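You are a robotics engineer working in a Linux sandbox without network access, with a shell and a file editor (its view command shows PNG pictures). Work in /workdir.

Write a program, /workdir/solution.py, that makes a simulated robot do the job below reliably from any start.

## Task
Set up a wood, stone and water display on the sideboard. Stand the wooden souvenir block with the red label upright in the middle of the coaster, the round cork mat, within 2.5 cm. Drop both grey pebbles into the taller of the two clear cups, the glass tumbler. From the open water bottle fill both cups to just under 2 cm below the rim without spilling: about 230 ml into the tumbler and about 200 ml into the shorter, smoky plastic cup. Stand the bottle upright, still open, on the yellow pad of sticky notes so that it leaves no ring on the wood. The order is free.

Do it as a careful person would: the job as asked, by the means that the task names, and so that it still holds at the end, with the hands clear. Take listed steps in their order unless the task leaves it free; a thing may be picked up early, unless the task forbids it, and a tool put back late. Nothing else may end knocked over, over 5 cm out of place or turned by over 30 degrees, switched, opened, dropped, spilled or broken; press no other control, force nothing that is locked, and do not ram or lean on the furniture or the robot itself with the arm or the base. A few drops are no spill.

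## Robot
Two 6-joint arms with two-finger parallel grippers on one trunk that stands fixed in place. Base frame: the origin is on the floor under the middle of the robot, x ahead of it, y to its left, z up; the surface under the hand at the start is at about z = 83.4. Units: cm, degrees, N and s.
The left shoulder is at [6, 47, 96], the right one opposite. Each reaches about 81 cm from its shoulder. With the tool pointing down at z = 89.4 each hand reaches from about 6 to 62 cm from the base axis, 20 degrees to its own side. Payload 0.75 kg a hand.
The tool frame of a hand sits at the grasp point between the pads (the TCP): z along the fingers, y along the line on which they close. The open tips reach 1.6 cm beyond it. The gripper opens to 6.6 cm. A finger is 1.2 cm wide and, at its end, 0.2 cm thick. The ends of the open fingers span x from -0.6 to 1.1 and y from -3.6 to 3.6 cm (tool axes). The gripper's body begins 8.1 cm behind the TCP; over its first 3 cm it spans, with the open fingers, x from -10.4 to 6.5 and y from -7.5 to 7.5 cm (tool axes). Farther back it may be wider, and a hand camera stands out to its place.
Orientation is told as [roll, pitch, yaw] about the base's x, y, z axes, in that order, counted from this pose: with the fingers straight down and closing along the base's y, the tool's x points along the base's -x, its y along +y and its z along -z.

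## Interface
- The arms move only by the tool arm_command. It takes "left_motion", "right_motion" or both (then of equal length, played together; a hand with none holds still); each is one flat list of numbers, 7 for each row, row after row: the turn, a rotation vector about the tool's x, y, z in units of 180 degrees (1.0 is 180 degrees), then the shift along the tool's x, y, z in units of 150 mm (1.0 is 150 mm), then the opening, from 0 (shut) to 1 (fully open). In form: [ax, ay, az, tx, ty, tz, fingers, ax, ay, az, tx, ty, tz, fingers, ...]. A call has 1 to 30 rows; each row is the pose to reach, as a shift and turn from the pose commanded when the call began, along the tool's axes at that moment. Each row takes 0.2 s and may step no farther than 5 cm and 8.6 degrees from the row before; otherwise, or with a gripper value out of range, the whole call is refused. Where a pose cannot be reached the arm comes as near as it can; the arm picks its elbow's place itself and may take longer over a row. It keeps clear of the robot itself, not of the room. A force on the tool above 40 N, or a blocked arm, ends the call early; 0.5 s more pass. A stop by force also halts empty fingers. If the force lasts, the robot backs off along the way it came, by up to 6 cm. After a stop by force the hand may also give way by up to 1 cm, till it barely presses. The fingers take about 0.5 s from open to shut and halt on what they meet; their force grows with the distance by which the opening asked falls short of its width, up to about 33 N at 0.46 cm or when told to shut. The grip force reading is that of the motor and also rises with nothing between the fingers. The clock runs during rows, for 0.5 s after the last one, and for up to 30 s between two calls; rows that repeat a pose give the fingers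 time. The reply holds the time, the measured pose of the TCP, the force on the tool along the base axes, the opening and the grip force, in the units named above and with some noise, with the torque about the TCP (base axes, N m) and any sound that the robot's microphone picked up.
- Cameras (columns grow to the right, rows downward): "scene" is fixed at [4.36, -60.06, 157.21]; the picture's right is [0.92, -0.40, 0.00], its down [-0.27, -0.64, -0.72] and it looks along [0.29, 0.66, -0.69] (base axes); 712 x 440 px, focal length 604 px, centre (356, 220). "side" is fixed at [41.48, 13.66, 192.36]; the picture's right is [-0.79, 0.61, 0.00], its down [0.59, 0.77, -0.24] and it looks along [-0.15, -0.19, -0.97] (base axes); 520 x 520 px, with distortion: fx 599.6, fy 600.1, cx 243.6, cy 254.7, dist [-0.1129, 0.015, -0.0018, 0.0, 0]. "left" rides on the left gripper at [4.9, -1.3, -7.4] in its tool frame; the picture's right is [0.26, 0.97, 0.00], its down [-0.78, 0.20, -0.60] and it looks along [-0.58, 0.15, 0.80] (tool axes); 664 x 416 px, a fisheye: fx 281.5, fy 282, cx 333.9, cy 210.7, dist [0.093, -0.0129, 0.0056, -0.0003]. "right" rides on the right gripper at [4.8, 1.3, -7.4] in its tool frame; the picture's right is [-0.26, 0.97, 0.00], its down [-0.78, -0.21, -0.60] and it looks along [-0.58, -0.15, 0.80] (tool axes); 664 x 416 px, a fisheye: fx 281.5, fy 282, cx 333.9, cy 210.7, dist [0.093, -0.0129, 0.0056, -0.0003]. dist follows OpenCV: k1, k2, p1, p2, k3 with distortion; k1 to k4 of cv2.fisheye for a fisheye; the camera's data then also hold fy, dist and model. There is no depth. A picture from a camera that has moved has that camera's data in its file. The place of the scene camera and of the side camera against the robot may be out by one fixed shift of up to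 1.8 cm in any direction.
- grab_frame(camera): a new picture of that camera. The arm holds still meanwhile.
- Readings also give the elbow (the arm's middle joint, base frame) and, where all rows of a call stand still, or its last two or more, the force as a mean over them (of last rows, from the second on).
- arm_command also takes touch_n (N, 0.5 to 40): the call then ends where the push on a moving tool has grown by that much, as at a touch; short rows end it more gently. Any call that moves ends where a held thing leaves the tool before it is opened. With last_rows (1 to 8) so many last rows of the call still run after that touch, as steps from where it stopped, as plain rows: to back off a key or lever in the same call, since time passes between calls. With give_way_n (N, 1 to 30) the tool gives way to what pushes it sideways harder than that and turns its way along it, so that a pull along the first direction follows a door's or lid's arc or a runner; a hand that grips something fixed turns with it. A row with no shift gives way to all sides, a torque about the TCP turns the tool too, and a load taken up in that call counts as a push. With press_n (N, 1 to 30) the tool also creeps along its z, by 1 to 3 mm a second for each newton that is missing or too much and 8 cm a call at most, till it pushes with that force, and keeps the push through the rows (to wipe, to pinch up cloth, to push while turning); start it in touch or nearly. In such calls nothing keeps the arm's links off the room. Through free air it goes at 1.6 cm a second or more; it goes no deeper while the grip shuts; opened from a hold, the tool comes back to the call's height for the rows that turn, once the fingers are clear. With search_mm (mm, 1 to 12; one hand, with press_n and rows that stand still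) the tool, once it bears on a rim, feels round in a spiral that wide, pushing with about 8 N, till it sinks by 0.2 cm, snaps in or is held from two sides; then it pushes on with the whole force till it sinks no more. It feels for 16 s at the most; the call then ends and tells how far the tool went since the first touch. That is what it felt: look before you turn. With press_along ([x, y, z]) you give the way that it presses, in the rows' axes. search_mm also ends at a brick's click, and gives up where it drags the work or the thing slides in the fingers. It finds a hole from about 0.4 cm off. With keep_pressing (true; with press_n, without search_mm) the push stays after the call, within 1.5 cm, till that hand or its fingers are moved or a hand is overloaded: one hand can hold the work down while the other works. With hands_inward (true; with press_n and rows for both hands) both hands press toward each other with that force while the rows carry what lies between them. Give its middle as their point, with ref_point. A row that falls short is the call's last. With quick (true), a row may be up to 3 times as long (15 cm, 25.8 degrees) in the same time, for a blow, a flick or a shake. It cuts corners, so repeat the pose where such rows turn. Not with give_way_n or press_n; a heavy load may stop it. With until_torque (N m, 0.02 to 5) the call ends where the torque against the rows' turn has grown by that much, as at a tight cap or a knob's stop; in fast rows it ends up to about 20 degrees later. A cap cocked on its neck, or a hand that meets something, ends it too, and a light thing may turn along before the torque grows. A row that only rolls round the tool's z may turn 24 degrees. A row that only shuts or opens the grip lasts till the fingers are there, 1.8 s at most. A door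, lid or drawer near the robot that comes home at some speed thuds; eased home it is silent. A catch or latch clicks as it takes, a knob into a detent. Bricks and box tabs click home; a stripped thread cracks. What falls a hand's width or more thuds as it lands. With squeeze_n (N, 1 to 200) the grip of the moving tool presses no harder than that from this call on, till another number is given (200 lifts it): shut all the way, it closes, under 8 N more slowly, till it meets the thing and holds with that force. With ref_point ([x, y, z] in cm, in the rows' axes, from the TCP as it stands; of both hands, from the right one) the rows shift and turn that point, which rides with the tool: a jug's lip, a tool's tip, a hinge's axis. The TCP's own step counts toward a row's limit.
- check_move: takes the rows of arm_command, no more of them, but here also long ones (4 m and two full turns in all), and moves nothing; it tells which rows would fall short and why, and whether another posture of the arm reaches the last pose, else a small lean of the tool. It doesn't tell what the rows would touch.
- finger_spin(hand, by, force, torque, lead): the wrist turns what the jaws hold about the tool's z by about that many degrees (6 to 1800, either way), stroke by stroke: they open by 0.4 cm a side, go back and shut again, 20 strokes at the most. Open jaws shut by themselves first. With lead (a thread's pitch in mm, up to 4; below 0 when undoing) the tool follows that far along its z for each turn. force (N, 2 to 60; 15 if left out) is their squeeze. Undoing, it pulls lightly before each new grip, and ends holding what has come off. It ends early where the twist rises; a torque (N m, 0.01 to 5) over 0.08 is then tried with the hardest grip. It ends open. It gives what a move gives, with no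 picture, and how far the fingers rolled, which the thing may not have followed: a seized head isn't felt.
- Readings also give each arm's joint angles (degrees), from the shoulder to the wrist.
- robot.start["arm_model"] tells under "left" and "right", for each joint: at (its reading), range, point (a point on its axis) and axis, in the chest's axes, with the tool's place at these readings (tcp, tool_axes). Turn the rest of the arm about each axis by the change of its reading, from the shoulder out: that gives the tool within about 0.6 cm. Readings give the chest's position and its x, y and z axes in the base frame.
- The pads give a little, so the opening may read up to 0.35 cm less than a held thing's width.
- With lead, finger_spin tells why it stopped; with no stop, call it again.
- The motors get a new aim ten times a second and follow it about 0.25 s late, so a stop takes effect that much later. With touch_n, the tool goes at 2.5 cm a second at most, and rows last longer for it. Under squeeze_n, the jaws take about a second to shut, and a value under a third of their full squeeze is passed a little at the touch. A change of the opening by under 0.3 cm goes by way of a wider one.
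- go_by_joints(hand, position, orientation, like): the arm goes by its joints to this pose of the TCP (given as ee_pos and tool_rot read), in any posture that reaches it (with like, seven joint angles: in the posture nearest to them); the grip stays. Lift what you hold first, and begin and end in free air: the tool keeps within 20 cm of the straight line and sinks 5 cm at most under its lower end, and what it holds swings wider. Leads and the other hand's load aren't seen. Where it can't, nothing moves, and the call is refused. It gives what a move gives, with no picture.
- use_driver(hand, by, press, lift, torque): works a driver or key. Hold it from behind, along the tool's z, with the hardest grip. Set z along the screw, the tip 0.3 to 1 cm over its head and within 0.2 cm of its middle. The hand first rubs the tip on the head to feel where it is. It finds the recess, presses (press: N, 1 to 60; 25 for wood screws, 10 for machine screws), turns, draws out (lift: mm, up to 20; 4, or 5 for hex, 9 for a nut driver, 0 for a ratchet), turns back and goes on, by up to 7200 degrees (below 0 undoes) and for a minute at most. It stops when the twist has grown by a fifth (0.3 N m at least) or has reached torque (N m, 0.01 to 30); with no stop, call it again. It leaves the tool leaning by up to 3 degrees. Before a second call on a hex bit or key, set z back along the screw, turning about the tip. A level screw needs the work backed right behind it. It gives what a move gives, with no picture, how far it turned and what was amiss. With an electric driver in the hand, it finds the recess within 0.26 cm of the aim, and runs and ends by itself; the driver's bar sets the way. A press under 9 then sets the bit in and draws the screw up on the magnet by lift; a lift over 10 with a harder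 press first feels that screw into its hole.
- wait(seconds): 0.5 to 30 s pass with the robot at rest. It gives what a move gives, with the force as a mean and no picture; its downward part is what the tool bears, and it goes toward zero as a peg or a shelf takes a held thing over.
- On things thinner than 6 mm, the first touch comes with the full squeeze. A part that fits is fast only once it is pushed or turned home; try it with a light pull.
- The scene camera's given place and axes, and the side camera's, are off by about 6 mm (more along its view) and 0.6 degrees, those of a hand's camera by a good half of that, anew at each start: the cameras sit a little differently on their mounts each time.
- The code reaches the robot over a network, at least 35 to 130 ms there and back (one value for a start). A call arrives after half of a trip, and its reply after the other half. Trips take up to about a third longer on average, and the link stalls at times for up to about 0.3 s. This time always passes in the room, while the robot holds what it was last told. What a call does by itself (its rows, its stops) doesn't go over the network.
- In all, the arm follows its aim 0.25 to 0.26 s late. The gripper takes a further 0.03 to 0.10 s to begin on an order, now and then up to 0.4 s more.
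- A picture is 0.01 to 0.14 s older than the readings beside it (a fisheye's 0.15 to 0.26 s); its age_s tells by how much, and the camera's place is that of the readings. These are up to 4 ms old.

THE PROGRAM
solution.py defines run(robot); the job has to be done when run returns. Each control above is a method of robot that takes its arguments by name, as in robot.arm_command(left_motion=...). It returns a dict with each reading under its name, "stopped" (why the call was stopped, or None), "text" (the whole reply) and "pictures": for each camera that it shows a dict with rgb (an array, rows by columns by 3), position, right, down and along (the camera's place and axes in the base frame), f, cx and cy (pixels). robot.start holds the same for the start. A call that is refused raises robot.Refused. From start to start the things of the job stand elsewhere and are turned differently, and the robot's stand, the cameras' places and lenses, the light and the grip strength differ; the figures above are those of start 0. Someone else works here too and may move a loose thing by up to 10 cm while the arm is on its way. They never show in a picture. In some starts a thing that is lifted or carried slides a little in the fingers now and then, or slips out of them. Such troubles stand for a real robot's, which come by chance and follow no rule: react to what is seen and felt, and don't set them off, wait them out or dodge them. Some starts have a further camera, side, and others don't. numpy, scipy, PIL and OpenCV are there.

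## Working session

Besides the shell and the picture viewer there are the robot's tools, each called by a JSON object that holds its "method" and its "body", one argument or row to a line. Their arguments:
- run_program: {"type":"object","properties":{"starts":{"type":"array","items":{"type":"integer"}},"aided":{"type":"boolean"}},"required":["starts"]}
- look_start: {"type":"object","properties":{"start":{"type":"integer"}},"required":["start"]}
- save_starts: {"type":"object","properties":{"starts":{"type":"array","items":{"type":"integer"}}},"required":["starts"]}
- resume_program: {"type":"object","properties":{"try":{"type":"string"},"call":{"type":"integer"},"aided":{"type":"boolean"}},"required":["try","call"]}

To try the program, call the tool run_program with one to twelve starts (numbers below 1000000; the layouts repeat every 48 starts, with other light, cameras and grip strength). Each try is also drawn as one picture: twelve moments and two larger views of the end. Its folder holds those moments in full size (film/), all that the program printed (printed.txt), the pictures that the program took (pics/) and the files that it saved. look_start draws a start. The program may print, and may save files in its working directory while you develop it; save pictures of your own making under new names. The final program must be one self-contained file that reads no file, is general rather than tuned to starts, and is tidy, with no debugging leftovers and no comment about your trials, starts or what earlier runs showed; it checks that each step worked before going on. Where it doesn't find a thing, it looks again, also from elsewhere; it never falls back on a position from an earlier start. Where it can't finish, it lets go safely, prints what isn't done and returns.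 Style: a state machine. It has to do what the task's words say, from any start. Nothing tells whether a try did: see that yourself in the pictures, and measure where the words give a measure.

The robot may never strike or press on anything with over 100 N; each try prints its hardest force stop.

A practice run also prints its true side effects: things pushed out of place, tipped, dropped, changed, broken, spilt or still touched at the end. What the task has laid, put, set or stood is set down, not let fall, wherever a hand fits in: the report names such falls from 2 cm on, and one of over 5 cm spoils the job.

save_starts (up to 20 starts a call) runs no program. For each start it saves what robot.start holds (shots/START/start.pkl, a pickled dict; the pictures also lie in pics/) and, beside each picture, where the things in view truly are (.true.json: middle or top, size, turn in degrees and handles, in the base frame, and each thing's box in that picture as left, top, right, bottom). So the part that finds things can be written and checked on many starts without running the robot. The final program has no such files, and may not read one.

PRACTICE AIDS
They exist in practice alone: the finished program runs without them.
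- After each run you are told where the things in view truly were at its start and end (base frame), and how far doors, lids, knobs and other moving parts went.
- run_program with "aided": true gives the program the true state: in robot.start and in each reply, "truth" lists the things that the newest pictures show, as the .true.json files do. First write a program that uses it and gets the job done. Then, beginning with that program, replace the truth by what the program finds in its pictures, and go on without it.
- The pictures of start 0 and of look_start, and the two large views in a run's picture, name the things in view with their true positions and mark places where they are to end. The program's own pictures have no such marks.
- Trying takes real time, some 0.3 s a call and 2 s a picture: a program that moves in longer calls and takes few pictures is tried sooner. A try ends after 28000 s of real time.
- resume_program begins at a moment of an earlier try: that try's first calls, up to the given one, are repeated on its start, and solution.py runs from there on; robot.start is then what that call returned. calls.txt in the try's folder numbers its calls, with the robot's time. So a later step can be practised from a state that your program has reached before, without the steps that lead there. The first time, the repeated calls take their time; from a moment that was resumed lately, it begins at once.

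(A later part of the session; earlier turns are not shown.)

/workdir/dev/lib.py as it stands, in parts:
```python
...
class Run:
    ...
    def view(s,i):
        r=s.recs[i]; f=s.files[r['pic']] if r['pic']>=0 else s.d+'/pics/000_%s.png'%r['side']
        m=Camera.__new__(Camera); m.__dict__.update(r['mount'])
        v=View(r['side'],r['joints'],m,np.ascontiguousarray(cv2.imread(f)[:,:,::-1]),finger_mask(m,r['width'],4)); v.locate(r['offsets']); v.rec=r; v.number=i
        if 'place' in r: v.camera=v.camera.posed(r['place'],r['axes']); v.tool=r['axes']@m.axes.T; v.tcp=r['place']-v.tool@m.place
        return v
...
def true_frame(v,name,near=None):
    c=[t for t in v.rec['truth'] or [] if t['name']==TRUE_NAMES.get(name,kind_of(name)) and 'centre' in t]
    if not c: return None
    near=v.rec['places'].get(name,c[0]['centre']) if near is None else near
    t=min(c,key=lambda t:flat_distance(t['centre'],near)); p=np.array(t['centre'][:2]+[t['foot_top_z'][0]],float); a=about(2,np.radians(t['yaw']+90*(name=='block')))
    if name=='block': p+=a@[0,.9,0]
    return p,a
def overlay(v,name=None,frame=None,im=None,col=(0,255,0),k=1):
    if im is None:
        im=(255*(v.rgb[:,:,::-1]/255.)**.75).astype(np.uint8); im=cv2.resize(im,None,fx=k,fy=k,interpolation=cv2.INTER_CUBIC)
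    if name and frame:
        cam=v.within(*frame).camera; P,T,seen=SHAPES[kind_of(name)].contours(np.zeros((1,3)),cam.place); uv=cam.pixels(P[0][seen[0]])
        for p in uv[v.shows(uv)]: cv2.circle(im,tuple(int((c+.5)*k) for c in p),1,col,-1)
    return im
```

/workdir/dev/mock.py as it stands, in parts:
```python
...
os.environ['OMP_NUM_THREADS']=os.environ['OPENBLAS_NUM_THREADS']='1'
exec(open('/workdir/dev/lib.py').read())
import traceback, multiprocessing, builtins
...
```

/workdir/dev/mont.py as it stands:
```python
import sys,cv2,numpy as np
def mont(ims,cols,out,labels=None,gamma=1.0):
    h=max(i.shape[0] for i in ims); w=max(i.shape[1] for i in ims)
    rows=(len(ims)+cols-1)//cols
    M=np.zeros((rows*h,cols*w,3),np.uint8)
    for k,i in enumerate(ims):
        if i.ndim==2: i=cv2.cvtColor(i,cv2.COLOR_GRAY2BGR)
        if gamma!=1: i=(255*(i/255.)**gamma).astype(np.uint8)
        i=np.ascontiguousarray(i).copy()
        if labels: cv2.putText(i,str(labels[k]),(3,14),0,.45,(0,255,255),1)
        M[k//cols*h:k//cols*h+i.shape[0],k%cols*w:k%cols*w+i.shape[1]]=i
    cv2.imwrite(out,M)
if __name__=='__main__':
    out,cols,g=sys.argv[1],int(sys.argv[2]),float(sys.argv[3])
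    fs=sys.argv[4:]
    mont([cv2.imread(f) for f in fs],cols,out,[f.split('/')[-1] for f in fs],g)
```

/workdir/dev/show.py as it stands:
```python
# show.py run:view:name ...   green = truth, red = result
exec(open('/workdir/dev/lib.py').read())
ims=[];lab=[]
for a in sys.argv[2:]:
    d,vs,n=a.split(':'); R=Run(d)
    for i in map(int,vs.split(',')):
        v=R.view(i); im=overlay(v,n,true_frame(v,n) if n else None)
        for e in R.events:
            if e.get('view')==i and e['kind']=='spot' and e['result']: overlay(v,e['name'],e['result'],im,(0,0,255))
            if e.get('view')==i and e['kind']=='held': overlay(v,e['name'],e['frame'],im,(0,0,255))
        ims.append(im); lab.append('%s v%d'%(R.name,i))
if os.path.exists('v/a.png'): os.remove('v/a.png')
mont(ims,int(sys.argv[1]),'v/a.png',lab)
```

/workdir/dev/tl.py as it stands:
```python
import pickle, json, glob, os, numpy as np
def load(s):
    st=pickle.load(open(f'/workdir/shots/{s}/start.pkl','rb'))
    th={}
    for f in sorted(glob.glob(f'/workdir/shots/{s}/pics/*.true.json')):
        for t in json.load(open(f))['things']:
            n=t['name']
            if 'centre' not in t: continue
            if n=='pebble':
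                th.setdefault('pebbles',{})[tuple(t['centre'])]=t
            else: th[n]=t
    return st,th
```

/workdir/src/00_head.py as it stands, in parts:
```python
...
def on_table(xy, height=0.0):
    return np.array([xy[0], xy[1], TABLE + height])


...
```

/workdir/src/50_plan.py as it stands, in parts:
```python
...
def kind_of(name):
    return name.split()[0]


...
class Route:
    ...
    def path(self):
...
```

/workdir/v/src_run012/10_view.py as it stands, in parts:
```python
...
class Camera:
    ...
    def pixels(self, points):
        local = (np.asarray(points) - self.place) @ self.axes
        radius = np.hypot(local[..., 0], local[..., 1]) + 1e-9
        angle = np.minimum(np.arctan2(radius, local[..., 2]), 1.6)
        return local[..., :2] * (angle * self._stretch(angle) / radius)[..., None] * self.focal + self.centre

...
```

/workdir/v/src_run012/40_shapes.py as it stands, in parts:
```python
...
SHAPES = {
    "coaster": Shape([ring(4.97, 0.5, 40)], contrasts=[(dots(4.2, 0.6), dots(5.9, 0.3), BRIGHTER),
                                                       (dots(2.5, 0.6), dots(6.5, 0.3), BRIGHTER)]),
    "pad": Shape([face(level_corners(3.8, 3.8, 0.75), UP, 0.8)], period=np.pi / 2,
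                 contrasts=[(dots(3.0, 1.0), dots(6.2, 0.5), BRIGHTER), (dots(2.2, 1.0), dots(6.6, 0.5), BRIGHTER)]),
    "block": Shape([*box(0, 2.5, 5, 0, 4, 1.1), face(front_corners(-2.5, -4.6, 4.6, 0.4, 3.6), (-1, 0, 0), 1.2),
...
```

{"method": "run_program", "body": {
  "starts": [116,117,118,119,120,121,122,123,124,125,126,127],
  "aided": true
}}

```text
start 116: the program ran to its end; ended at 393 s after 295 calls; force stops 0; side effects: none; picture: runs/013_start116/film.png
truly, at the start (base frame, cm): wooden souvenir block middle [48.0, 4.4, 89.7], turned -90.0 degrees; coaster top [46.3, 21.7, 84.0], turned 155.0 degrees; pebble middle [50.3, -22.5, 84.1], turned 54.0 degrees; tumbler middle [42.5, -11.8, 88.0], turned -148.0 degrees; pebble middle [65.2, -17.6, 84.1], turned -53.0 degrees; water bottle middle [51.9, -30.1, 94.1], turned 28.0 degrees; clear pen cup middle [64.2, -7.6, 87.2], turned -16.0 degrees; sticky notes middle [65.4, -26.3, 83.9], turned 82.0 degrees; coaster middle [46.3, 21.7, 83.7], turned 155.0 degrees; camera middle [61.9, 14.4, 101.1], turned -90.0 degrees; keepsake chest lid middle [63.8, 18.8, 95.4], turned to -0.0 degrees (shut 0.0, open 92.0); brass trophy middle [63.3, 3.1, 93.1], turned -90.0 degrees
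truly, at the end (base frame, cm): wooden souvenir block middle [46.1, 21.2, 90.3], turned -90.0 degrees; coaster top [46.3, 21.6, 84.0], turned 155.0 degrees; pebble middle [44.6, -11.8, 85.2], turned 91.0 degrees; tumbler middle [42.5, -11.8, 88.0], turned -148.0 degrees; pebble middle [42.3, -13.8, 85.3], turned -58.0 degrees; water bottle middle [64.7, -26.6, 95.1], turned -13.0 degrees; clear pen cup middle [64.2, -7.6, 87.2], turned -16.0 degrees; sticky notes middle [65.4, -26.3, 83.9], turned 82.0 degrees; model ship middle [55.2, 63.0, 103.6], turned -90.0 degrees; forest picture block middle [49.5, 54.7, 87.4], turned -90.0 degrees; right light bar button middle [62.2, -54.3, 95.6], slid to -0.0 (shut 0.0, open 0.3)
truly, parts that move: keepsake chest lid turns from 0 (shut) to 92 (open) degrees: -0 at the start, -0 to -0 on the way, -0 at the end; right light bar button slides from 0 (shut) to 3 (open) mm: -0 at the start, -0 to -0 on the way, -0 at the end; keepsake chest drawer slides from 0 (shut) to 90 (open) mm: -0 at the start, -0 to -0 on the way, -0 at the end; sideboard drawer slides from 0 (shut) to 195 (open) mm: 0 at the start, 0 to 0 on the way, 0 at the end

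start 117: the program ran to its end; ended at 601 s after 604 calls; force stops 0; side effects: none; picture: runs/013_start117/film.png
truly, at the start (base frame, cm): wooden souvenir block middle [32.7, 6.9, 89.7], turned -90.0 degrees; coaster top [34.9, 25.7, 84.0], turned -70.0 degrees; pebble middle [27.6, -19.4, 84.1], turned 105.0 degrees; tumbler middle [30.0, -8.6, 88.0], turned 11.0 degrees; pebble middle [38.3, -28.5, 84.1], turned 2.0 degrees; water bottle middle [52.5, -28.5, 94.1], turned 76.0 degrees; clear pen cup middle [55.7, -2.1, 87.2], turned 97.0 degrees; sticky notes middle [48.9, -12.4, 83.9], turned 102.0 degrees; model ship middle [45.2, 63.0, 103.6], turned -90.0 degrees; forest picture block middle [39.5, 54.7, 87.4], turned -90.0 degrees; keepsake chest lid middle [50.4, 24.5, 95.4], turned to -0.0 degrees (shut 0.0, open 92.0); camera middle [48.5, 20.1, 101.1], turned -90.0 degrees; lid middle [47.0, -35.3, 84.1], turned -90.0 degrees; coaster middle [34.9, 25.7, 83.7], turned -70.0 degrees; keepsake chest middle [50.7, 24.5, 89.0], turned -90.0 degrees; keepsake chest drawer middle [48.6, 24.5, 85.7], slid to 0.0 (shut 0.0, open 9.0)
truly, at the end (base frame, cm): wooden souvenir block middle [35.8, 24.2, 90.3], turned -74.0 degrees; coaster top [34.9, 25.7, 84.0], turned -70.0 degrees; pebble middle [29.6, -10.2, 85.2], turned -163.0 degrees; tumbler middle [30.0, -8.6, 88.0], turned 11.0 degrees; pebble middle [29.9, -7.9, 85.3], turned 20.0 degrees; water bottle middle [48.4, -11.8, 95.1], turned 75.0 degrees; clear pen cup middle [55.7, -2.1, 87.2], turned 96.0 degrees; sticky notes middle [48.9, -12.4, 83.9], turned 102.0 degrees; model ship middle [45.2, 63.0, 103.6], turned -90.0 degrees; right light bar button middle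 [52.2, -54.3, 95.6], slid to -0.0 (shut 0.0, open 0.3); forest picture block middle [39.5, 54.7, 87.4], turned -90.0 degrees; camera middle [48.5, 20.1, 101.1], turned -90.0 degrees; keepsake chest lid middle [50.4, 24.5, 95.4], turned to -0.0 degrees (shut 0.0, open 92.0); coaster middle [34.9, 25.7, 83.7], turned -70.0 degrees; lid middle [47.0, -35.3, 84.1], turned -90.0 degrees; keepsake chest middle [50.7, 24.5, 89.0], turned -90.0 degrees
truly, parts that move: keepsake chest lid turns from 0 (shut) to 92 (open) degrees: -0 at the start, -0 to -0 on the way, -0 at the end; keepsake chest drawer slides from 0 (shut) to 90 (open) mm: 0 at the start, 0 to 0 on the way, 0 at the end; right light bar button slides from 0 (shut) to 3 (open) mm: -0 at the start, -0 to -0 on the way, -0 at the end; sideboard drawer slides from 0 (shut) to 195 (open) mm: 0 at the start, 0 to 0 on the way, 0 at the end
Trouble: the cup does not fill.
Trouble: the cup does not fill.
Trouble: the cup does not fill.
Not done: fill the plastic cup.

start 118: the program ran to its end; ended at 363 s after 289 calls; force stops 0; side effects: none; picture: runs/013_start118/film.png
truly, at the start (base frame, cm): wooden souvenir block middle [35.5, -4.5, 89.7], turned -90.0 degrees; coaster top [32.4, 9.2, 84.0], turned -180.0 degrees; pebble middle [39.7, -22.9, 84.1], turned -72.0 degrees; tumbler middle [30.3, -18.0, 88.0], turned -90.0 degrees; pebble middle [29.2, -33.1, 84.1], turned 84.0 degrees; water bottle middle [36.8, -38.0, 94.1], turned -16.0 degrees; clear pen cup middle [48.8, -11.0, 87.2], turned 173.0 degrees; sticky notes middle [51.8, -42.1, 83.9], turned -142.0 degrees; model ship middle [45.2, 58.0, 103.6], turned -90.0 degrees; forest picture block middle [39.5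, 49.7, 87.4], turned -90.0 degrees; lid middle [43.3, -46.0, 84.1], turned -90.0 degrees; keepsake chest lid middle [46.7, 13.8, 95.4], turned to -0.0 degrees (shut 0.0, open 92.0); camera middle [44.8, 9.4, 101.1], turned -90.0 degrees; right light bar button middle [52.2, -59.3, 95.6], slid to -0.0 (shut 0.0, open 0.3)
truly, at the end (base frame, cm): wooden souvenir block middle [32.3, 8.0, 90.3], turned -106.0 degrees; coaster top [32.5, 9.5, 84.0], turned -180.0 degrees; pebble middle [31.9, -16.7, 85.3], turned 136.0 degrees; tumbler middle [30.3, -18.0, 88.0], turned -90.0 degrees; pebble middle [30.2, -18.3, 85.3], turned 107.0 degrees; water bottle middle [51.5, -42.1, 95.1], turned -24.0 degrees; clear pen cup middle [48.8, -11.0, 87.2], turned 173.0 degrees; sticky notes middle [51.9, -42.1, 83.9], turned -141.0 degrees; model ship middle [45.2, 58.0, 103.6], turned -90.0 degrees; forest picture block middle [39.5, 49.7, 87.4], turned -90.0 degrees; right light bar button middle [52.2, -59.3, 95.6], slid to -0.0 (shut 0.0, open 0.3); lid middle [43.3, -46.0, 84.1], turned -90.0 degrees; keepsake chest lid middle [46.7, 13.8, 95.4], turned to -0.0 degrees (shut 0.0, open 92.0); camera middle [44.8, 9.4, 101.1], turned -90.0 degrees
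truly, parts that move: keepsake chest lid turns from 0 (shut) to 92 (open) degrees: -0 at the start, -0 to -0 on the way, -0 at the end; right light bar button slides from 0 (shut) to 3 (open) mm: -0 at the start, -0 to -0 on the way, -0 at the end; keepsake chest drawer slides from 0 (shut) to 90 (open) mm: 0 at the start, 0 to 0 on the way, 0 at the end; sideboard drawer slides from 0 (shut) to 195 (open) mm: 0 at the start, 0 to 0 on the way, 0 at the end; left light bar button slides from 0 (shut) to 3 (open) mm: -0 at the start, -0 to -0 on the way, -0 at the end

start 119: the program ran to its end; ended at 594 s after 361 calls; force stops 0; side effects: none; picture: runs/013_start119/film.png
truly, at the start (base frame, cm): wooden souvenir block middle [31.1, 13.3, 89.7], turned -90.0 degrees; coaster top [36.2, 30.7, 84.0], turned -5.0 degrees; pebble middle [26.9, -19.5, 84.1], turned 71.0 degrees; tumbler middle [30.3, -9.4, 88.0], turned -100.0 degrees; pebble middle [47.7, -24.9, 84.1], turned 8.0 degrees; water bottle middle [35.1, -30.5, 94.1], turned 164.0 degrees; clear pen cup middle [55.0, -7.7, 87.2], turned 7.0 degrees; sticky notes middle [43.4, -16.2, 83.9], turned -5.0 degrees; model ship middle [45.2, 63.0, 103.6], turned -90.0 degrees; forest picture block middle [39.5, 54.7, 87.4], turned -90.0 degrees; camera middle [48.5, 21.7, 101.1], turned -90.0 degrees; keepsake chest lid middle [50.4, 26.1, 95.4], turned to -0.0 degrees (shut 0.0, open 92.0); coaster middle [36.2, 30.7, 83.7], turned -5.0 degrees; lid middle [47.0, -33.7, 84.1], turned -90.0 degrees; keepsake chest middle [50.7, 26.1, 89.0], turned -90.0 degrees; keepsake chest drawer middle [48.6, 26.1, 85.7], slid to 0.0 (shut 0.0, open 9.0)
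truly, at the end (base frame, cm): wooden souvenir block middle [36.1, 30.1, 90.3], turned -75.0 degrees; coaster top [36.3, 30.6, 84.0], turned -4.0 degrees; pebble middle [32.4, -10.0, 85.7], turned 124.0 degrees; tumbler middle [30.3, -9.4, 88.0], turned -100.0 degrees; pebble middle [28.6, -10.6, 85.3], turned -95.0 degrees; water bottle middle [43.3, -16.4, 95.1], turned 134.0 degrees; clear pen cup middle [55.0, -7.7, 87.2], turned 7.0 degrees; sticky notes middle [43.4, -16.2, 83.9], turned -5.0 degrees; model ship middle [45.2, 63.0, 103.6], turned -90.0 degrees; right light bar button middle [52.2, -54.3, 95.6], slid to -0.0 (shut 0.0, open 0.3); forest picture block middle [39.5, 54.7, 87.4], turned -90.0 degrees; camera middle [48.5, 21.7, 101.1], turned -90.0 degrees; coaster middle [36.3, 30.6, 83.7], turned -4.0 degrees; keepsake chest lid middle [50.4, 26.1, 95.4], turned to -0.0 degrees (shut 0.0, open 92.0); lid middle [47.0, -33.7, 84.1], turned -90.0 degrees; keepsake chest middle [50.7, 26.1, 89.0], turned -90.0 degrees
truly, parts that move: keepsake chest lid turns from 0 (shut) to 92 (open) degrees: -0 at the start, -0 to -0 on the way, -0 at the end; keepsake chest drawer slides from 0 (shut) to 90 (open) mm: 0 at the start, 0 to 0 on the way, 0 at the end; right light bar button slides from 0 (shut) to 3 (open) mm: -0 at the start, -0 to -0 on the way, -0 at the end; sideboard drawer slides from 0 (shut) to 195 (open) mm: 0 at the start, 0 to 0 on the way, 0 at the end
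Trouble: the fingers found no hold on the pebble 1.
Trouble: the pebble 1 is not where it was.
Trouble: the pebble fell beside the tumbler.
Trouble: the pebble 2 is not where it was.
Trouble: the pebble 2 is not where it was.
Trouble: the pebble 2 is not where it was.
Trouble: the pebble 2 is not where it was.
Not done: drop the other pebble into the tumbler.

start 120: the program ran to its end; ended at 368 s after 286 calls; force stops 0; side effects: none; picture: runs/013_start120/film.png
truly, at the start (base frame, cm): wooden souvenir block middle [42.7, 4.0, 89.7], turned -90.0 degrees; coaster top [37.3, 19.1, 84.0], turned -41.0 degrees; pebble middle [34.7, -24.0, 84.1], turned -176.0 degrees; tumbler middle [38.8, -16.3, 88.0], turned 168.0 degrees; pebble middle [59.1, -18.9, 84.1], turned -40.0 degrees; water bottle middle [42.8, -36.7, 94.1], turned -15.0 degrees; clear pen cup middle [59.2, -7.8, 87.2], turned 107.0 degrees; sticky notes middle [60.0, -34.9, 83.9], turned 107.0 degrees; model ship middle [50.2, 58.0, 103.6], turned -90.0 degrees; forest picture block middle [44.5, 49.7, 87.4], turned -90.0 degrees; lid middle [52.0, -39.6, 84.1], turned -90.0 degrees; keepsake chest lid middle [55.4, 20.2, 95.4], turned to -0.0 degrees (shut 0.0, open 92.0); camera middle [53.5, 15.8, 101.1], turned -90.0 degrees; coaster middle [37.3, 19.1, 83.7], turned -41.0 degrees; brass trophy middle [55.0, 4.5, 93.1], turned -90.0 degrees
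truly, at the end (base frame, cm): wooden souvenir block middle [36.2, 18.1, 90.3], turned -104.0 degrees; coaster top [37.3, 19.1, 84.0], turned -41.0 degrees; pebble middle [39.8, -14.6, 85.3], turned -167.0 degrees; tumbler middle [38.8, -16.3, 88.0], turned 168.0 degrees; pebble middle [39.7, -16.7, 85.3], turned -55.0 degrees; water bottle middle [59.7, -35.2, 95.1], turned -28.0 degrees; clear pen cup middle [59.2, -7.8, 87.2], turned 107.0 degrees; sticky notes middle [60.0, -34.9, 83.9], turned 106.0 degrees; model ship middle [50.2, 58.0, 103.6], turned -90.0 degrees; forest picture block middle [44.5, 49.7, 87.4], turned -90.0 degrees; right light bar button middle [57.2, -59.3, 95.6], slid to -0.0 (shut 0.0, open 0.3); lid middle [52.0, -39.6, 84.1], turned -90.0 degrees; coaster middle [37.3, 19.1, 83.7], turned -41.0 degrees; camera middle [53.5, 15.8, 101.1], turned -90.0 degrees; keepsake chest lid middle [55.4, 20.2, 95.4], turned to -0.0 degrees (shut 0.0, open 92.0)
truly, parts that move: keepsake chest lid turns from 0 (shut) to 92 (open) degrees: -0 at the start, -0 to -0 on the way, -0 at the end; right light bar button slides from 0 (shut) to 3 (open) mm: -0 at the start, -0 to -0 on the way, -0 at the end; sideboard drawer slides from 0 (shut) to 195 (open) mm: 0 at the start, 0 to 0 on the way, 0 at the end; keepsake chest drawer slides from 0 (shut) to 90 (open) mm: 0 at the start, 0 to 0 on the way, 0 at the end

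start 121: the program ran to its end; ended at 490 s after 293 calls; force stops 0; side effects: spilled 6 ml or g; picture: runs/013_start121/film.png
truly, at the start (base frame, cm): wooden souvenir block middle [37.0, 2.0, 89.7], turned -90.0 degrees; coaster top [30.5, 18.0, 84.0], turned 165.0 degrees; pebble middle [29.8, -8.4, 84.1], turned 99.0 degrees; tumbler middle [38.6, -13.5, 88.0], turned -87.0 degrees; pebble middle [51.8, -30.4, 84.1], turned 143.0 degrees; water bottle middle [41.0, -39.3, 94.1], turned 28.0 degrees; clear pen cup middle [53.8, -9.8, 87.2], turned -120.0 degrees; sticky notes middle [54.6, -21.8, 83.9], turned 6.0 degrees; model ship middle [45.3, 63.0, 103.6], turned -90.0 degrees; forest picture block middle [39.5, 54.7, 87.4], turned -90.0 degrees; lid middle [49.6, -41.0, 84.1], turned -90.0 degrees; right light bar button middle [52.2, -54.3, 95.6], slid to -0.0 (shut 0.0, open 0.3); keepsake chest lid middle [53.0, 18.8, 95.4], turned to -0.0 degrees (shut 0.0, open 92.0); camera middle [51.1, 14.4, 101.1], turned -90.0 degrees; coaster middle [30.5, 18.0, 83.7], turned 165.0 degrees; brass trophy middle [52.6, 3.1, 93.1], turned -90.0 degrees
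truly, at the end (base frame, cm): wooden souvenir block middle [30.6, 16.2, 90.3], turned -89.0 degrees; coaster top [30.5, 18.0, 84.0], turned 166.0 degrees; pebble middle [40.5, -12.8, 85.2], turned 157.0 degrees; tumbler middle [38.6, -13.5, 88.0], turned -87.0 degrees; pebble middle [37.8, -12.5, 85.3], turned 146.0 degrees; water bottle middle [53.6, -21.0, 95.1], turned 35.0 degrees; clear pen cup middle [53.8, -9.8, 87.2], turned -120.0 degrees; sticky notes middle [54.7, -21.8, 83.9], turned 6.0 degrees; model ship middle [45.3, 63.0, 103.6], turned -90.0 degrees; right light bar button middle [52.2, -54.3, 95.6], slid to -0.0 (shut 0.0, open 0.3); forest picture block middle [39.5, 54.7, 87.4], turned -90.0 degrees; lid middle [49.6, -41.0, 84.1], turned -90.0 degrees; coaster middle [30.5, 18.0, 83.7], turned 166.0 degrees; keepsake chest lid middle [53.0, 18.8, 95.4], turned to -0.0 degrees (shut 0.0, open 92.0); camera middle [51.1, 14.4, 101.1], turned -90.0 degrees
truly, parts that move: right light bar button slides from 0 (shut) to 3 (open) mm: -0 at the start, -0 to -0 on the way, -0 at the end; keepsake chest lid turns from 0 (shut) to 92 (open) degrees: -0 at the start, -0 to -0 on the way, -0 at the end; keepsake chest drawer slides from 0 (shut) to 90 (open) mm: 0 at the start, 0 to 0 on the way, 0 at the end; sideboard drawer slides from 0 (shut) to 195 (open) mm: 0 at the start, 0 to 0 on the way, 0 at the end
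Trouble: the pebble 2 is not where it was.

start 122: the program ran to its end; ended at 454 s after 341 calls; force stops 0; side effects: none; picture: runs/013_start122/film.png
truly, at the start (base frame, cm): wooden souvenir block middle [31.2, 0.3, 89.7], turned -90.0 degrees; coaster top [32.4, 15.1, 84.0], turned -109.0 degrees; pebble middle [34.9, -27.3, 84.1], turned -158.0 degrees; tumbler middle [29.7, -19.3, 88.0], turned 15.0 degrees; pebble middle [40.3, -28.8, 84.1], turned -168.0 degrees; water bottle middle [34.0, -36.1, 94.1], turned 114.0 degrees; clear pen cup middle [50.5, -18.1, 87.2], turned -110.0 degrees; sticky notes middle [52.5, -36.4, 83.9], turned 177.0 degrees; model ship middle [45.2, 58.0, 103.6], turned -90.0 degrees; forest picture block middle [39.5, 49.7, 87.4], turned -90.0 degrees; lid middle [43.5, -46.0, 84.1], turned -90.0 degrees; right light bar button middle [52.2, -59.3, 95.6], slid to -0.0 (shut 0.0, open 0.3); keepsake chest lid middle [47.0, 13.8, 95.4], turned to -0.0 degrees (shut 0.0, open 92.0); camera middle [45.1, 9.4, 101.1], turned -90.0 degrees
truly, at the end (base frame, cm): wooden souvenir block middle [31.0, 15.0, 90.3], turned -115.0 degrees; coaster top [32.5, 15.1, 84.0], turned -109.0 degrees; pebble middle [28.7, -20.5, 85.3], turned -132.0 degrees; tumbler middle [29.7, -19.3, 88.0], turned 15.0 degrees; pebble middle [30.1, -17.3, 85.3], turned -10.0 degrees; water bottle middle [52.8, -36.2, 95.1], turned 118.0 degrees; clear pen cup middle [50.5, -18.1, 87.2], turned -110.0 degrees; sticky notes middle [52.5, -36.4, 83.9], turned 177.0 degrees; model ship middle [45.2, 58.0, 103.6], turned -90.0 degrees; forest picture block middle [39.5, 49.7, 87.4], turned -90.0 degrees; right light bar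 button middle [52.2, -59.3, 95.6], slid to -0.0 (shut 0.0, open 0.3); lid middle [43.5, -46.0, 84.1], turned -90.0 degrees; keepsake chest lid middle [47.0, 13.8, 95.4], turned to -0.0 degrees (shut 0.0, open 92.0); camera middle [45.1, 9.4, 101.1], turned -90.0 degrees; coaster middle [32.5, 15.1, 83.7], turned -109.0 degrees
truly, parts that move: right light bar button slides from 0 (shut) to 3 (open) mm: -0 at the start, -0 to -0 on the way, -0 at the end; keepsake chest lid turns from 0 (shut) to 92 (open) degrees: -0 at the start, -0 to -0 on the way, -0 at the end; keepsake chest drawer slides from 0 (shut) to 90 (open) mm: 0 at the start, 0 to 0 on the way, 0 at the end; sideboard drawer slides from 0 (shut) to 195 (open) mm: 0 at the start, 0 to 0 on the way, 0 at the end
Trouble: the pebble fell beside the tumbler.
Trouble: the pebble 1 is not where it was.
Trouble: the pebble 1 is not where it was.
Trouble: the pebble 1 is not where it was.
Trouble: the pebble 1 is not where it was.
Not done: drop one pebble into the tumbler.

start 123: the simulator could not run this start; take another

start 124: the program ran to its end; ended at 399 s after 300 calls; force stops 0; side effects: none; picture: runs/013_start124/film.png
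truly, at the start (base frame, cm): wooden souvenir block middle [38.6, -2.0, 89.7], turned -90.0 degrees; coaster top [37.8, 17.3, 84.0], turned 67.0 degrees; pebble middle [39.8, -27.5, 84.1], turned 139.0 degrees; tumbler middle [36.2, -15.2, 88.0], turned 164.0 degrees; pebble middle [46.1, -19.4, 84.1], turned 84.0 degrees; water bottle middle [44.8, -37.3, 94.1], turned 121.0 degrees; clear pen cup middle [55.4, -20.7, 87.2], turned 112.0 degrees; sticky notes middle [55.1, -31.9, 83.9], turned 170.0 degrees; model ship middle [50.3, 62.9, 103.6], turned -90.0 degrees; forest picture block middle [44.5, 54.7, 87.4], turned -90.0 degrees; lid middle [52.0, -45.0, 84.1], turned -90.0 degrees; right light bar button middle [57.2, -54.3, 95.6], slid to -0.0 (shut 0.0, open 0.3); brass trophy middle [55.0, -0.9, 93.1], turned -90.0 degrees; coaster middle [37.8, 17.3, 83.7], turned 67.0 degrees
truly, at the end (base frame, cm): wooden souvenir block middle [38.0, 19.2, 90.3], turned -89.0 degrees; coaster top [37.8, 17.2, 84.0], turned 67.0 degrees; pebble middle [36.2, -12.9, 85.6], turned -173.0 degrees; tumbler middle [36.1, -15.0, 88.0], turned 164.0 degrees; pebble middle [36.2, -14.8, 85.3], turned 95.0 degrees; water bottle middle [55.1, -33.6, 95.1], turned 127.0 degrees; clear pen cup middle [55.4, -20.7, 87.2], turned 112.0 degrees; sticky notes middle [55.1, -31.9, 83.9], turned 170.0 degrees; model ship middle [50.3, 62.9, 103.6], turned -90.0 degrees; forest picture block middle [44.5, 54.7, 87.4], turned -90.0 degrees; right light bar button middle [57.2, -54.3, 95.6], slid to -0.0 (shut 0.0, open 0.3); lid middle [52.0, -45.0, 84.1], turned -90.0 degrees; coaster middle [37.8, 17.2, 83.7], turned 67.0 degrees
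truly, parts that move: right light bar button slides from 0 (shut) to 3 (open) mm: -0 at the start, -0 to -0 on the way, -0 at the end; keepsake chest lid turns from 0 (shut) to 92 (open) degrees: -0 at the start, -0 to -0 on the way, -0 at the end; keepsake chest drawer slides from 0 (shut) to 90 (open) mm: 0 at the start, 0 to 0 on the way, 0 at the end; sideboard drawer slides from 0 (shut) to 195 (open) mm: 0 at the start, 0 to 0 on the way, 0 at the end
Trouble: the block is not where it was.
Trouble: the pad is not where it was.

start 125: the simulator could not run this start; take another

start 126: the program did not end by itself; ended at 32 s after 33 calls; force stops 0; side effects: none; picture: runs/013_start126/film.png
truly, at the start (base frame, cm): wooden souvenir block middle [37.5, -8.5, 89.7], turned -90.0 degrees; coaster top [30.8, 16.0, 84.0], turned 93.0 degrees; pebble middle [29.1, -27.9, 84.1], turned 114.0 degrees; tumbler middle [34.0, -19.8, 88.0], turned -90.0 degrees; pebble middle [48.1, -39.9, 84.1], turned 20.0 degrees; water bottle middle [40.0, -35.9, 94.1], turned 81.0 degrees; clear pen cup middle [49.7, -17.4, 87.2], turned -108.0 degrees; sticky notes middle [55.9, -33.3, 83.9], turned 179.0 degrees; right light bar button middle [52.2, -54.3, 95.6], slid to -0.0 (shut 0.0, open 0.3); model ship middle [45.2, 63.0, 103.6], turned -90.0 degrees; lid middle [47.0, -47.8, 84.1], turned -90.0 degrees; forest picture block middle [39.5, 54.7, 87.4], turned -90.0 degrees; coaster middle [30.8, 16.0, 83.7], turned 93.0 degrees
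truly, at the end (base frame, cm): wooden souvenir block middle [37.5, -8.5, 89.7], turned -90.0 degrees; coaster top [30.8, 16.0, 84.0], turned 93.0 degrees; pebble middle [29.1, -27.9, 84.1], turned 114.0 degrees; tumbler middle [34.0, -19.8, 88.0], turned -90.0 degrees; pebble middle [48.1, -39.9, 84.1], turned 20.0 degrees; water bottle middle [40.0, -35.9, 94.1], turned 81.0 degrees; clear pen cup middle [49.7, -17.4, 87.2], turned -108.0 degrees; sticky notes middle [55.9, -33.3, 83.9], turned 179.0 degrees; model ship middle [45.2, 63.0, 103.6], turned -90.0 degrees; right light bar button middle [52.2, -54.3, 95.6], slid to -0.0 (shut 0.0, open 0.3); forest picture block middle [39.5, 54.7, 87.4], turned -90.0 degrees; lid middle [47.0, -47.8, 84.1], turned -90.0 degrees; coaster middle [30.8, 16.0, 83.7], turned 93.0 degrees
truly, parts that move: right light bar button slides from 0 (shut) to 3 (open) mm: -0 at the start, -0 to -0 on the way, -0 at the end; keepsake chest lid turns from 0 (shut) to 92 (open) degrees: -0 at the start, -0 to -0 on the way, -0 at the end; keepsake chest drawer slides from 0 (shut) to 90 (open) mm: 0 at the start, 0 to 0 on the way, 0 at the end

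start 127: the program ran to its end; ended at 396 s after 311 calls; force stops 0; side effects: none; picture: runs/013_start127/film.png
truly, at the start (base frame, cm): wooden souvenir block middle [36.3, 3.9, 89.7], turned -90.0 degrees; coaster top [35.7, 32.9, 84.0], turned -13.0 degrees; pebble middle [42.5, -23.7, 84.1], turned 8.0 degrees; tumbler middle [34.3, -8.0, 88.0], turned -90.0 degrees; pebble middle [46.7, -5.4, 84.1], turned -19.0 degrees; water bottle middle [49.4, -29.3, 94.1], turned -169.0 degrees; clear pen cup middle [56.6, -6.0, 87.2], turned -85.0 degrees; sticky notes middle [51.1, -18.3, 83.9], turned -21.0 degrees; model ship middle [50.3, 67.9, 103.6], turned -90.0 degrees; forest picture block middle [44.5, 59.7, 87.4], turned -90.0 degrees; coaster middle [35.7, 32.9, 83.7], turned -13.0 degrees; keepsake chest lid middle [50.7, 23.8, 95.4], turned to -0.0 degrees (shut 0.0, open 92.0); camera middle [48.8, 19.4, 101.1], turned -90.0 degrees; lid middle [47.3, -36.0, 84.1], turned -90.0 degrees; brass trophy middle [50.3, 8.1, 93.1], turned -90.0 degrees; keepsake chest middle [51.0, 23.8, 89.0], turned -90.0 degrees
truly, at the end (base frame, cm): wooden souvenir block middle [35.3, 32.3, 90.3], turned -89.0 degrees; coaster top [35.7, 32.8, 84.0], turned -12.0 degrees; pebble middle [34.3, -8.3, 85.3], turned 15.0 degrees; tumbler middle [34.3, -8.0, 88.0], turned -90.0 degrees; pebble middle [35.3, -6.2, 85.3], turned 8.0 degrees; water bottle middle [50.8, -18.2, 95.1], turned -169.0 degrees; clear pen cup middle [56.6, -6.0, 87.2], turned -85.0 degrees; sticky notes middle [51.1, -18.3, 83.9], turned -21.0 degrees; coaster middle [35.7, 32.8, 83.7], turned -12.0 degrees; right light bar button middle [57.2, -49.3, 95.6],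 slid to -0.0 (shut 0.0, open 0.3); model ship middle [50.3, 67.9, 103.6], turned -90.0 degrees; forest picture block middle [44.5, 59.7, 87.4], turned -90.0 degrees; lid middle [47.3, -36.0, 84.1], turned -90.0 degrees; camera middle [48.8, 19.4, 101.1], turned -90.0 degrees; keepsake chest lid middle [50.7, 23.8, 95.4], turned to -0.0 degrees (shut 0.0, open 92.0); keepsake chest middle [51.0, 23.8, 89.0], turned -90.0 degrees
truly, parts that move: keepsake chest lid turns from 0 (shut) to 92 (open) degrees: -0 at the start, -0 to -0 on the way, -0 at the end; keepsake chest drawer slides from 0 (shut) to 90 (open) mm: 0 at the start, 0 to 0 on the way, 0 at the end; right light bar button slides from 0 (shut) to 3 (open) mm: -0 at the start, -0 to -0 on the way, -0 at the end; sideboard drawer slides from 0 (shut) to 195 (open) mm: 0 at the start, 0 to 0 on the way, 0 at the end
```

```bash
cd /workdir; cut -c1-220 v/mock1.txt; tail -5 runs/013_start126/dev.txt | cut -c1-200; cat runs/013_start126/printed.txt | tail; ls runs/013_start126; du -sh runs/013_start116; grep -h real runs/013*/dev.txt; free -m; dmesg 2>/dev/null | tail -5
```

```text
13/1 FAIL t306 cpu  9 pics34 pitch 8 tilt45 gap(1.3, 'chest', 'put_back', 'right') cost(2000, 'set the block down') 6 place_block:right arm cannot reach there. | place_block:no room to set block down.
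36/1 ok   t305 cpu 10 pics36 pitch 9 tilt45 gap(-0.5, 'bottle', 'pick_pebble', 'right') cost(27, 'grasp the pebble') 0 
 3/2 ok   t304 cpu  9 pics36 pitch 9 tilt45 gap(-1.8, 'tumbler', 'drop_pebble', 'right') cost(23, 'grasp the pebble') 0 
30/2 ok   t297 cpu 11 pics36 pitch 9 tilt45 gap(-0.1, 'wall', 'place_bottle', 'right') cost(16, 'grasp the pebble') 1 drop_pebble:no clear way for right arm.
failed 1 of 96
  0   0.0 == survey None
calls.txt
dev.txt
film
film.png
pics
printed.txt
solution.py
24M	runs/013_start116
295 393.4 real 1314 s, cpu 81 s, pictures 53
604 601.1 real 1714 s, cpu 101 s, pictures 155
289 363.1 real 1301 s, cpu 83 s, pictures 55
361 593.6 real 1469 s, cpu 78 s, pictures 68
286 368.0 real 1293 s, cpu 82 s, pictures 53
293 490.1 real 1420 s, cpu 63 s, pictures 55
341 454.3 real 1330 s, cpu 82 s, pictures 66
300 398.7 real 1299 s, cpu 80 s, pictures 59
311 396.4 real 1319 s, cpu 79 s, pictures 57
               total        used        free      shared  buff/cache   available
Mem:            3984         302        3745          13         121        3682
Swap:              0           0           0
```

```bash
cd /workdir; sed -n 1,32p runs/013_start124/dev.txt | cut -c1-200;  sed -n '/place_bottle/,$p' runs/013_start124/dev.txt | cut -c1-200
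```

```text
  0   0.0 == survey None
 33  31.0     wall 0.60@[ 63.2 -25. ] coaster 0.84[-0.7 -0.1] block 0.68[-0.4  0.2] trophy 0.57[-0.8 -0. ] chest 0.69[-0.4  0. ] bottle 0.71[-0.3  0.1] tumbler 0.56[-0.4  0. ] cup 0.5
 33  31.0    6[0.  0.1] pad 0.71[-0.3  0.1] lid 0.45[ 0.1 -0. ] pebble 1 0.66[-0.4  0. ] pebble 2 0.53[-0.6  0. ] lamp 0.56@[ 54.2 -52.2]
 33  31.0    offsets [array([-2.2, -0.6,  0. ,  6.9,  1.8, -0.6]), array([ 0.7, -0.3, -0.1, -0.5,  0.8, -0.3])]
 33  31.0 == pick_block block
 33  31.0    choice grasp the block cost 4.8 2 q [ 44.  23.  91.  35.  45. -67.]
 36  59.9    spot block v12 left range 19 scores [0.41 0.47 0.36] err [6.   2.1  0.13] yaw 44 tilt 0.4
 36  59.9 !! Trouble: the block is not where it was.
 36  59.9 == recover block
 37  62.6    choice look for the block cost 0.1 [-90.  70.  30.] q [ 45.  15.  72.  14.  80. -46.]
 40  65.1    choice look for the block cost 0.3 [75. 70. 30.] q [ 48.   7.  82.   9.  73. -28.]
 43  69.8    refind block [13, 14]  0.63[38.1 -1.8  0. ] 0.55[38.1 -0.4 -0. ] 0.46[37.5 -4.4 -0.1]; -> [38.05 -1.8   0.  ] truth [38.6 -1.1 83.4]
 43  69.8 == pick_block block
 43  69.8    choice grasp the block cost 4.1 3 q [ 48.  28.  78.  20.  56. -50.]
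 47  76.9    spot block v15 left range 19 scores [0.48 0.56 0.43] err [-0.75 -2.11  0.09] yaw 1 tilt 0.5
 54  84.9    grasp left err [-0.1  -0.19  0.22] 0.4deg F [-4.  4.  5.] w 4.94
 57  88.9 == place_block block
 57  88.9    choice set the block down cost 1.7 0.03 q [ 33.  14. 114.  32.  40. -78.]
 61  96.0    choice watch the coaster cost 1.0 [97.5 52.  26. ] q [ 50.  35.  65.  33.  57. -61.]
 64 102.2    held v16 [0.37 0.21 0.34 0.28] change [0. 0. 0.] [0. 0. 0.] tilt 0.4 w 4.94 true tilt 1 centre err [-0.41 -1.93  0.14]
 64 102.2    spot coaster v16 right range 26 scores [0.63 0.7  0.32] err [-0.49  0.46  0.41] yaw 0 tilt 0.6
 77 112.9    touch_down left err [ 0.19 -0.06 -0.08] 1.1deg F [-1.  2.  4.] w 4.94 above [ 0.19 -0.06 -0.45]
 78 113.9    release left err [ 0.04  0.13 -0.17] 0.2deg F [-5.  3.  3.] w 6.61
 79 116.4 == check_stand block
 79 116.4    choice look for the block cost 0.2 [-90.  70.  30.] q [ 21.  -7.  99.  19.  81. -71.]
 82 119.4    TRUTH MOVED wooden souvenir block [37.6, 18.7, 93.9] -> [38.0, 19.2, 90.3] tilt 0
 82 119.4    choice look for the block cost 0.7 [ 0. 70. 30.] q [ 65.  -5.  97. -18.  80.  67.]
 85 154.3    refind block [17, 18]  0.55[37.5 19.5  0. ]; 0.62[37.4 19.6  0. ] 0.62[37.4 19.6  0. ]; -> [37.36 19.63  0.04] truth [37.98 20.1  84.  ]
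 85 154.3 == pick_pebble pebble 1
 85 154.3    choice grasp the pebble cost 2.5 [120.  90.   0.] q [ 35.  28.  76.   0.  77. -85.]
 90 163.2    spot pebble 1 v19 right range 18 scores [0.47 0.75 0.19] err [-0.17  0.65  0.14] yaw 0 tilt 0.0
 98 171.2    touch_down right err [ 0.12  0.05 -0.06] 0.4deg F [-0. -0.  6.] w 4.60 above [0.12 0.05 0.28]
258 344.9 == place_bottle bottle
258 344.9    choice stand the bottle on the pad cost 0.0 -0.17 q [  32.   20.  121. -123.   51.  147.]
260 349.4    choice watch the pad cost 2.9 [-52.5  45.   40. ] q [ 65.  38.  54. -12.  45.  18.]
263 351.9    spot pad v52 left range 40 scores [0.41 0.69 0.56] err [ 0.09 -1.38  0.18] yaw 80 tilt 0.3
263 351.9 !! Trouble: the pad is not where it was.
263 351.9 == recover bottle
265 354.9    choice look for the pad cost 2.6 [-52.5  40.   36. ] q [ 64.  42.  57. -17.  33.  22.]
268 357.4    choice look for the pad cost 4.6 [-45.  50.  55.] q [ 76.  24.  55. -21.  67.  34.]
271 360.6    refind pad [53, 54]  0.76[ 55.3 -33.5   1.4] 0.63[ 53.9 -33.3   1.3] 0.60[ 55.1 -34.5  -0. ]; -> [ 55.25 -33.5    1.4 ] truth [ 55.1 -31.9  83.4]
271 360.6 == place_bottle bottle
271 360.6    choice stand the bottle on the pad cost 0.0 -0.17 q [  30.   20.  122. -126.   50.  149.]
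273 364.2    choice watch the pad cost 3.4 [-52.5  45.   46. ] q [ 67.  29.  63. -15.  45.  21.]
276 366.5    spot pad v55 left range 46 scores [0.72 0.71 0.65] err [-0.01 -1.29  0.2 ] yaw 80 tilt 0.3
278 367.5    held v56 [0.6  0.46 0.45 0.41] change [ 0.02  0.02 -0.01] [ 0.  -0.2 -0. ] tilt 0.4 w 5.83 true tilt 2 centre err [-0.25  0.17  0.07]
289 376.4    touch_down right err [ 0.04  0.   -0.26] 0.7deg F [-2. -1. -1.] w 5.83 above [0.04 0.   0.16]
290 377.6    release right err [ 0.02 -0.01 -0.42] 0.3deg F [-0.  0. -0.] w 6.57
292 382.0 == check_stand bottle
292 382.0    choice look for the bottle cost 0.6 [-30.  70.  30.] q [ 34.  14.  62. -18.  95.  61.]
295 386.8    TRUTH MOVED water bottle [55.4, -33.7, 98.6] -> [55.1, -33.6, 95.1] tilt 0
295 386.8    choice look for the bottle cost 0.8 [37.5 70.  30. ] q [  6.  -1.  81.  10.  83. -31.]
298 391.1    refind bottle [57, 58]  0.46[ 55.1 -33.6   0. ]; 0.66[ 54.8 -33.4   0. ]; -> [ 54.76 -33.45   0.  ] truth [ 55.1 -33.6  84.4]
298 391.1 == finish None
300 398.7 real 1299 s, cpu 80 s, pictures 59
```

```bash
cd /workdir; python dev/show.py 2 013_start124:12,15,16:block 013_start124:52:pad; grep -h "spot block" runs/013*/dev.txt | cut -c1-130; grep -h "held" runs/013*/dev.txt | grep -v "w 5.[5-9]" | cut -c1-170
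```

```text
 36  65.2    spot block v12 left range 26 scores [0.61 0.61 0.19] err [-0.17 -0.29  0.03] yaw -1 tilt 0.3
 36  61.0    spot block v12 left range 19 scores [0.48 0.49 0.42] err [ 0.03 -0.   -0.41] yaw -0 tilt 0.4
 36  58.1    spot block v12 right range 27 scores [0.49 0.56 0.56] err [0.42 1.02 0.23] yaw -1 tilt 0.4
 36  35.6    spot block v12 left range 19 scores [0.43 0.42 0.42] err [-0.4  -0.31 -0.13] yaw 0 tilt 0.6
 36  60.0    spot block v12 right range 27 scores [0.52 0.57 0.52] err [-0.53  0.76  0.12] yaw -0 tilt 0.1
 36  35.0    spot block v12 left range 27 scores [0.65 0.59 0.34] err [ 0.33  0.69 -0.14] yaw 0 tilt 0.6
 36  56.6    spot block v12 right range 27 scores [0.61 0.61 0.48] err [ 0.04  1.03 -0.22] yaw 1 tilt 0.7
 36  37.3    spot block v12 right range 27 scores [0.53 0.57 0.37] err [ 0.1  -0.28  0.28] yaw -0 tilt 0.4
 36  59.9    spot block v12 left range 19 scores [0.41 0.47 0.36] err [6.   2.1  0.13] yaw 44 tilt 0.4
 47  76.9    spot block v15 left range 19 scores [0.48 0.56 0.43] err [-0.75 -2.11  0.09] yaw 1 tilt 0.5
 36  35.9    spot block v12 right range 27 scores [0.47 0.6  0.41] err [ 0.99 -1.53  0.  ] yaw 0 tilt 0.9
 36  54.7    spot block v12 left range 27 scores [0.62 0.61 0.44] err [-0.7  -0.34  0.03] yaw -0 tilt 0.1
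 52 117.8    held v13 [ 0.35  0.04 -0.14 -0.05] change [0. 0. 0.] [0. 0. 0.] tilt 0.1 w 0.93 true tilt 0 centre err [ 0.09 -0.33 -0.04]
 51 113.3    held v13 [0.26 0.08 0.06 0.01] change [0. 0. 0.] [0. 0. 0.] tilt 0.5 w 4.94 true tilt 1 centre err [-0.14  0.18 -0.39]
 54 110.0    held v13 [0.2  0.23 0.17 0.03] change [0. 0. 0.] [0. 0. 0.] tilt 0.1 w 0.93 true tilt 11 centre err [0.45 2.08 0.98]
 51 124.5    held v13 [ 0.34  0.16  0.05 -0.04] change [0. 0. 0.] [0. 0. 0.] tilt 0.5 w 4.92 true tilt 1 centre err [-0.18 -0.29 -0.04]
 54 112.5    held v13 [ 0.48 -0.02  0.09 -0.11] change [ 0.88 -0.7  -0.19] [-2.2 -6.5 -0.9] tilt 6.8 w 0.93 true tilt 0 centre err [-0.34  0.45 -0.03]
 50  91.2    held v13 [0.54 0.42 0.31 0.33] change [-0.13 -0.36 -0.01] [-2.9 -1.2 -0.4] tilt 3.3 w 0.97 true tilt 2 centre err [ 0.1   0.35 -0.6 ]
 52  77.8    held v13 [ 0.46  0.03  0.09 -0.01] change [ 1.04 -0.88 -0.28] [-4.  -3.7 -3.2] tilt 5.4 w 0.94 true tilt 0 centre err [ 0.47  0.54 -0.54]
 64 102.2    held v16 [0.37 0.21 0.34 0.28] change [0. 0. 0.] [0. 0. 0.] tilt 0.4 w 4.94 true tilt 1 centre err [-0.41 -1.93  0.14]
 58  85.0    held v13 [0.34 0.35 0.21 0.08] change [0. 0. 0.] [0. 0. 0.] tilt 0.3 w 0.93 true tilt 0 centre err [-0.08 -0.62 -0.04]
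```

View /workdir/v/a.png

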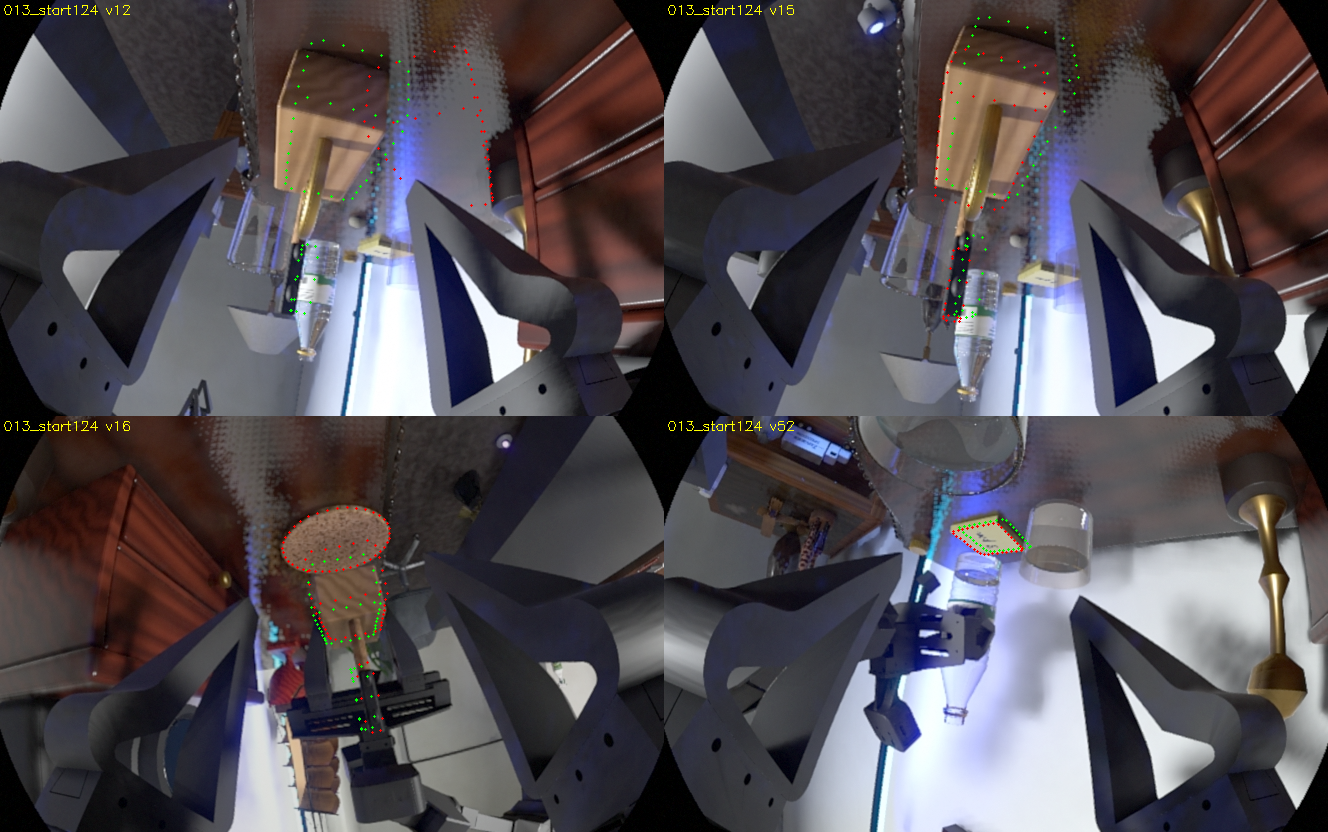

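```bash
cd /workdir; cat > dev/crop.py <<'E'
# crop.py COLS HALF K run:views:name ... ; crops round the true place, green = truth, red = result (no overlay with name ending in -)
exec(open('/workdir/dev/lib.py').read())
ims=[];lab=[]; H=int(sys.argv[2]); K=int(sys.argv[3])
for a in sys.argv[4:]:
    d,vs,n=a.split(':'); R=Run(d); bare=n.endswith('-'); n=n.rstrip('-').replace('_',' ')
    for i in map(int,vs.split(',')):
        v=R.view(i); f=true_frame(v,n) or (on_table(v.rec['places'][n]),np.eye(3)); im=overlay(v,None if bare else n,f,k=K)
        for e in R.events:
            if not bare and e.get('view')==i and e['kind']=='spot' and e['result']: overlay(v,e['name'],e['result'],im,(0,0,255),K)
            if not bare and e.get('view')==i and e['kind']=='held': overlay(v,e['name'],e['frame'],im,(0,0,255),K)
        c=v.camera.pixels(f[0]+SHAPES[kind_of(n)].middle); ims.append(cv2.getRectSubPix(im,(2*H*K,2*H*K),tuple(map(float,(c+.5)*K)))[::-1,::-1].copy()); lab.append('%s v%d'%(R.name[-3:],i))
if os.path.exists('v/a.png'): os.remove('v/a.png')
mont(ims,int(sys.argv[1]),'v/a.png',lab)
E
python dev/crop.py 4 90 2 013_start116:12,13,14,15:block- 013_start118:12,13,14,15:block- 013_start127:13,14:block- 013_start120:13,15:block-
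```

```text
(no output)
```

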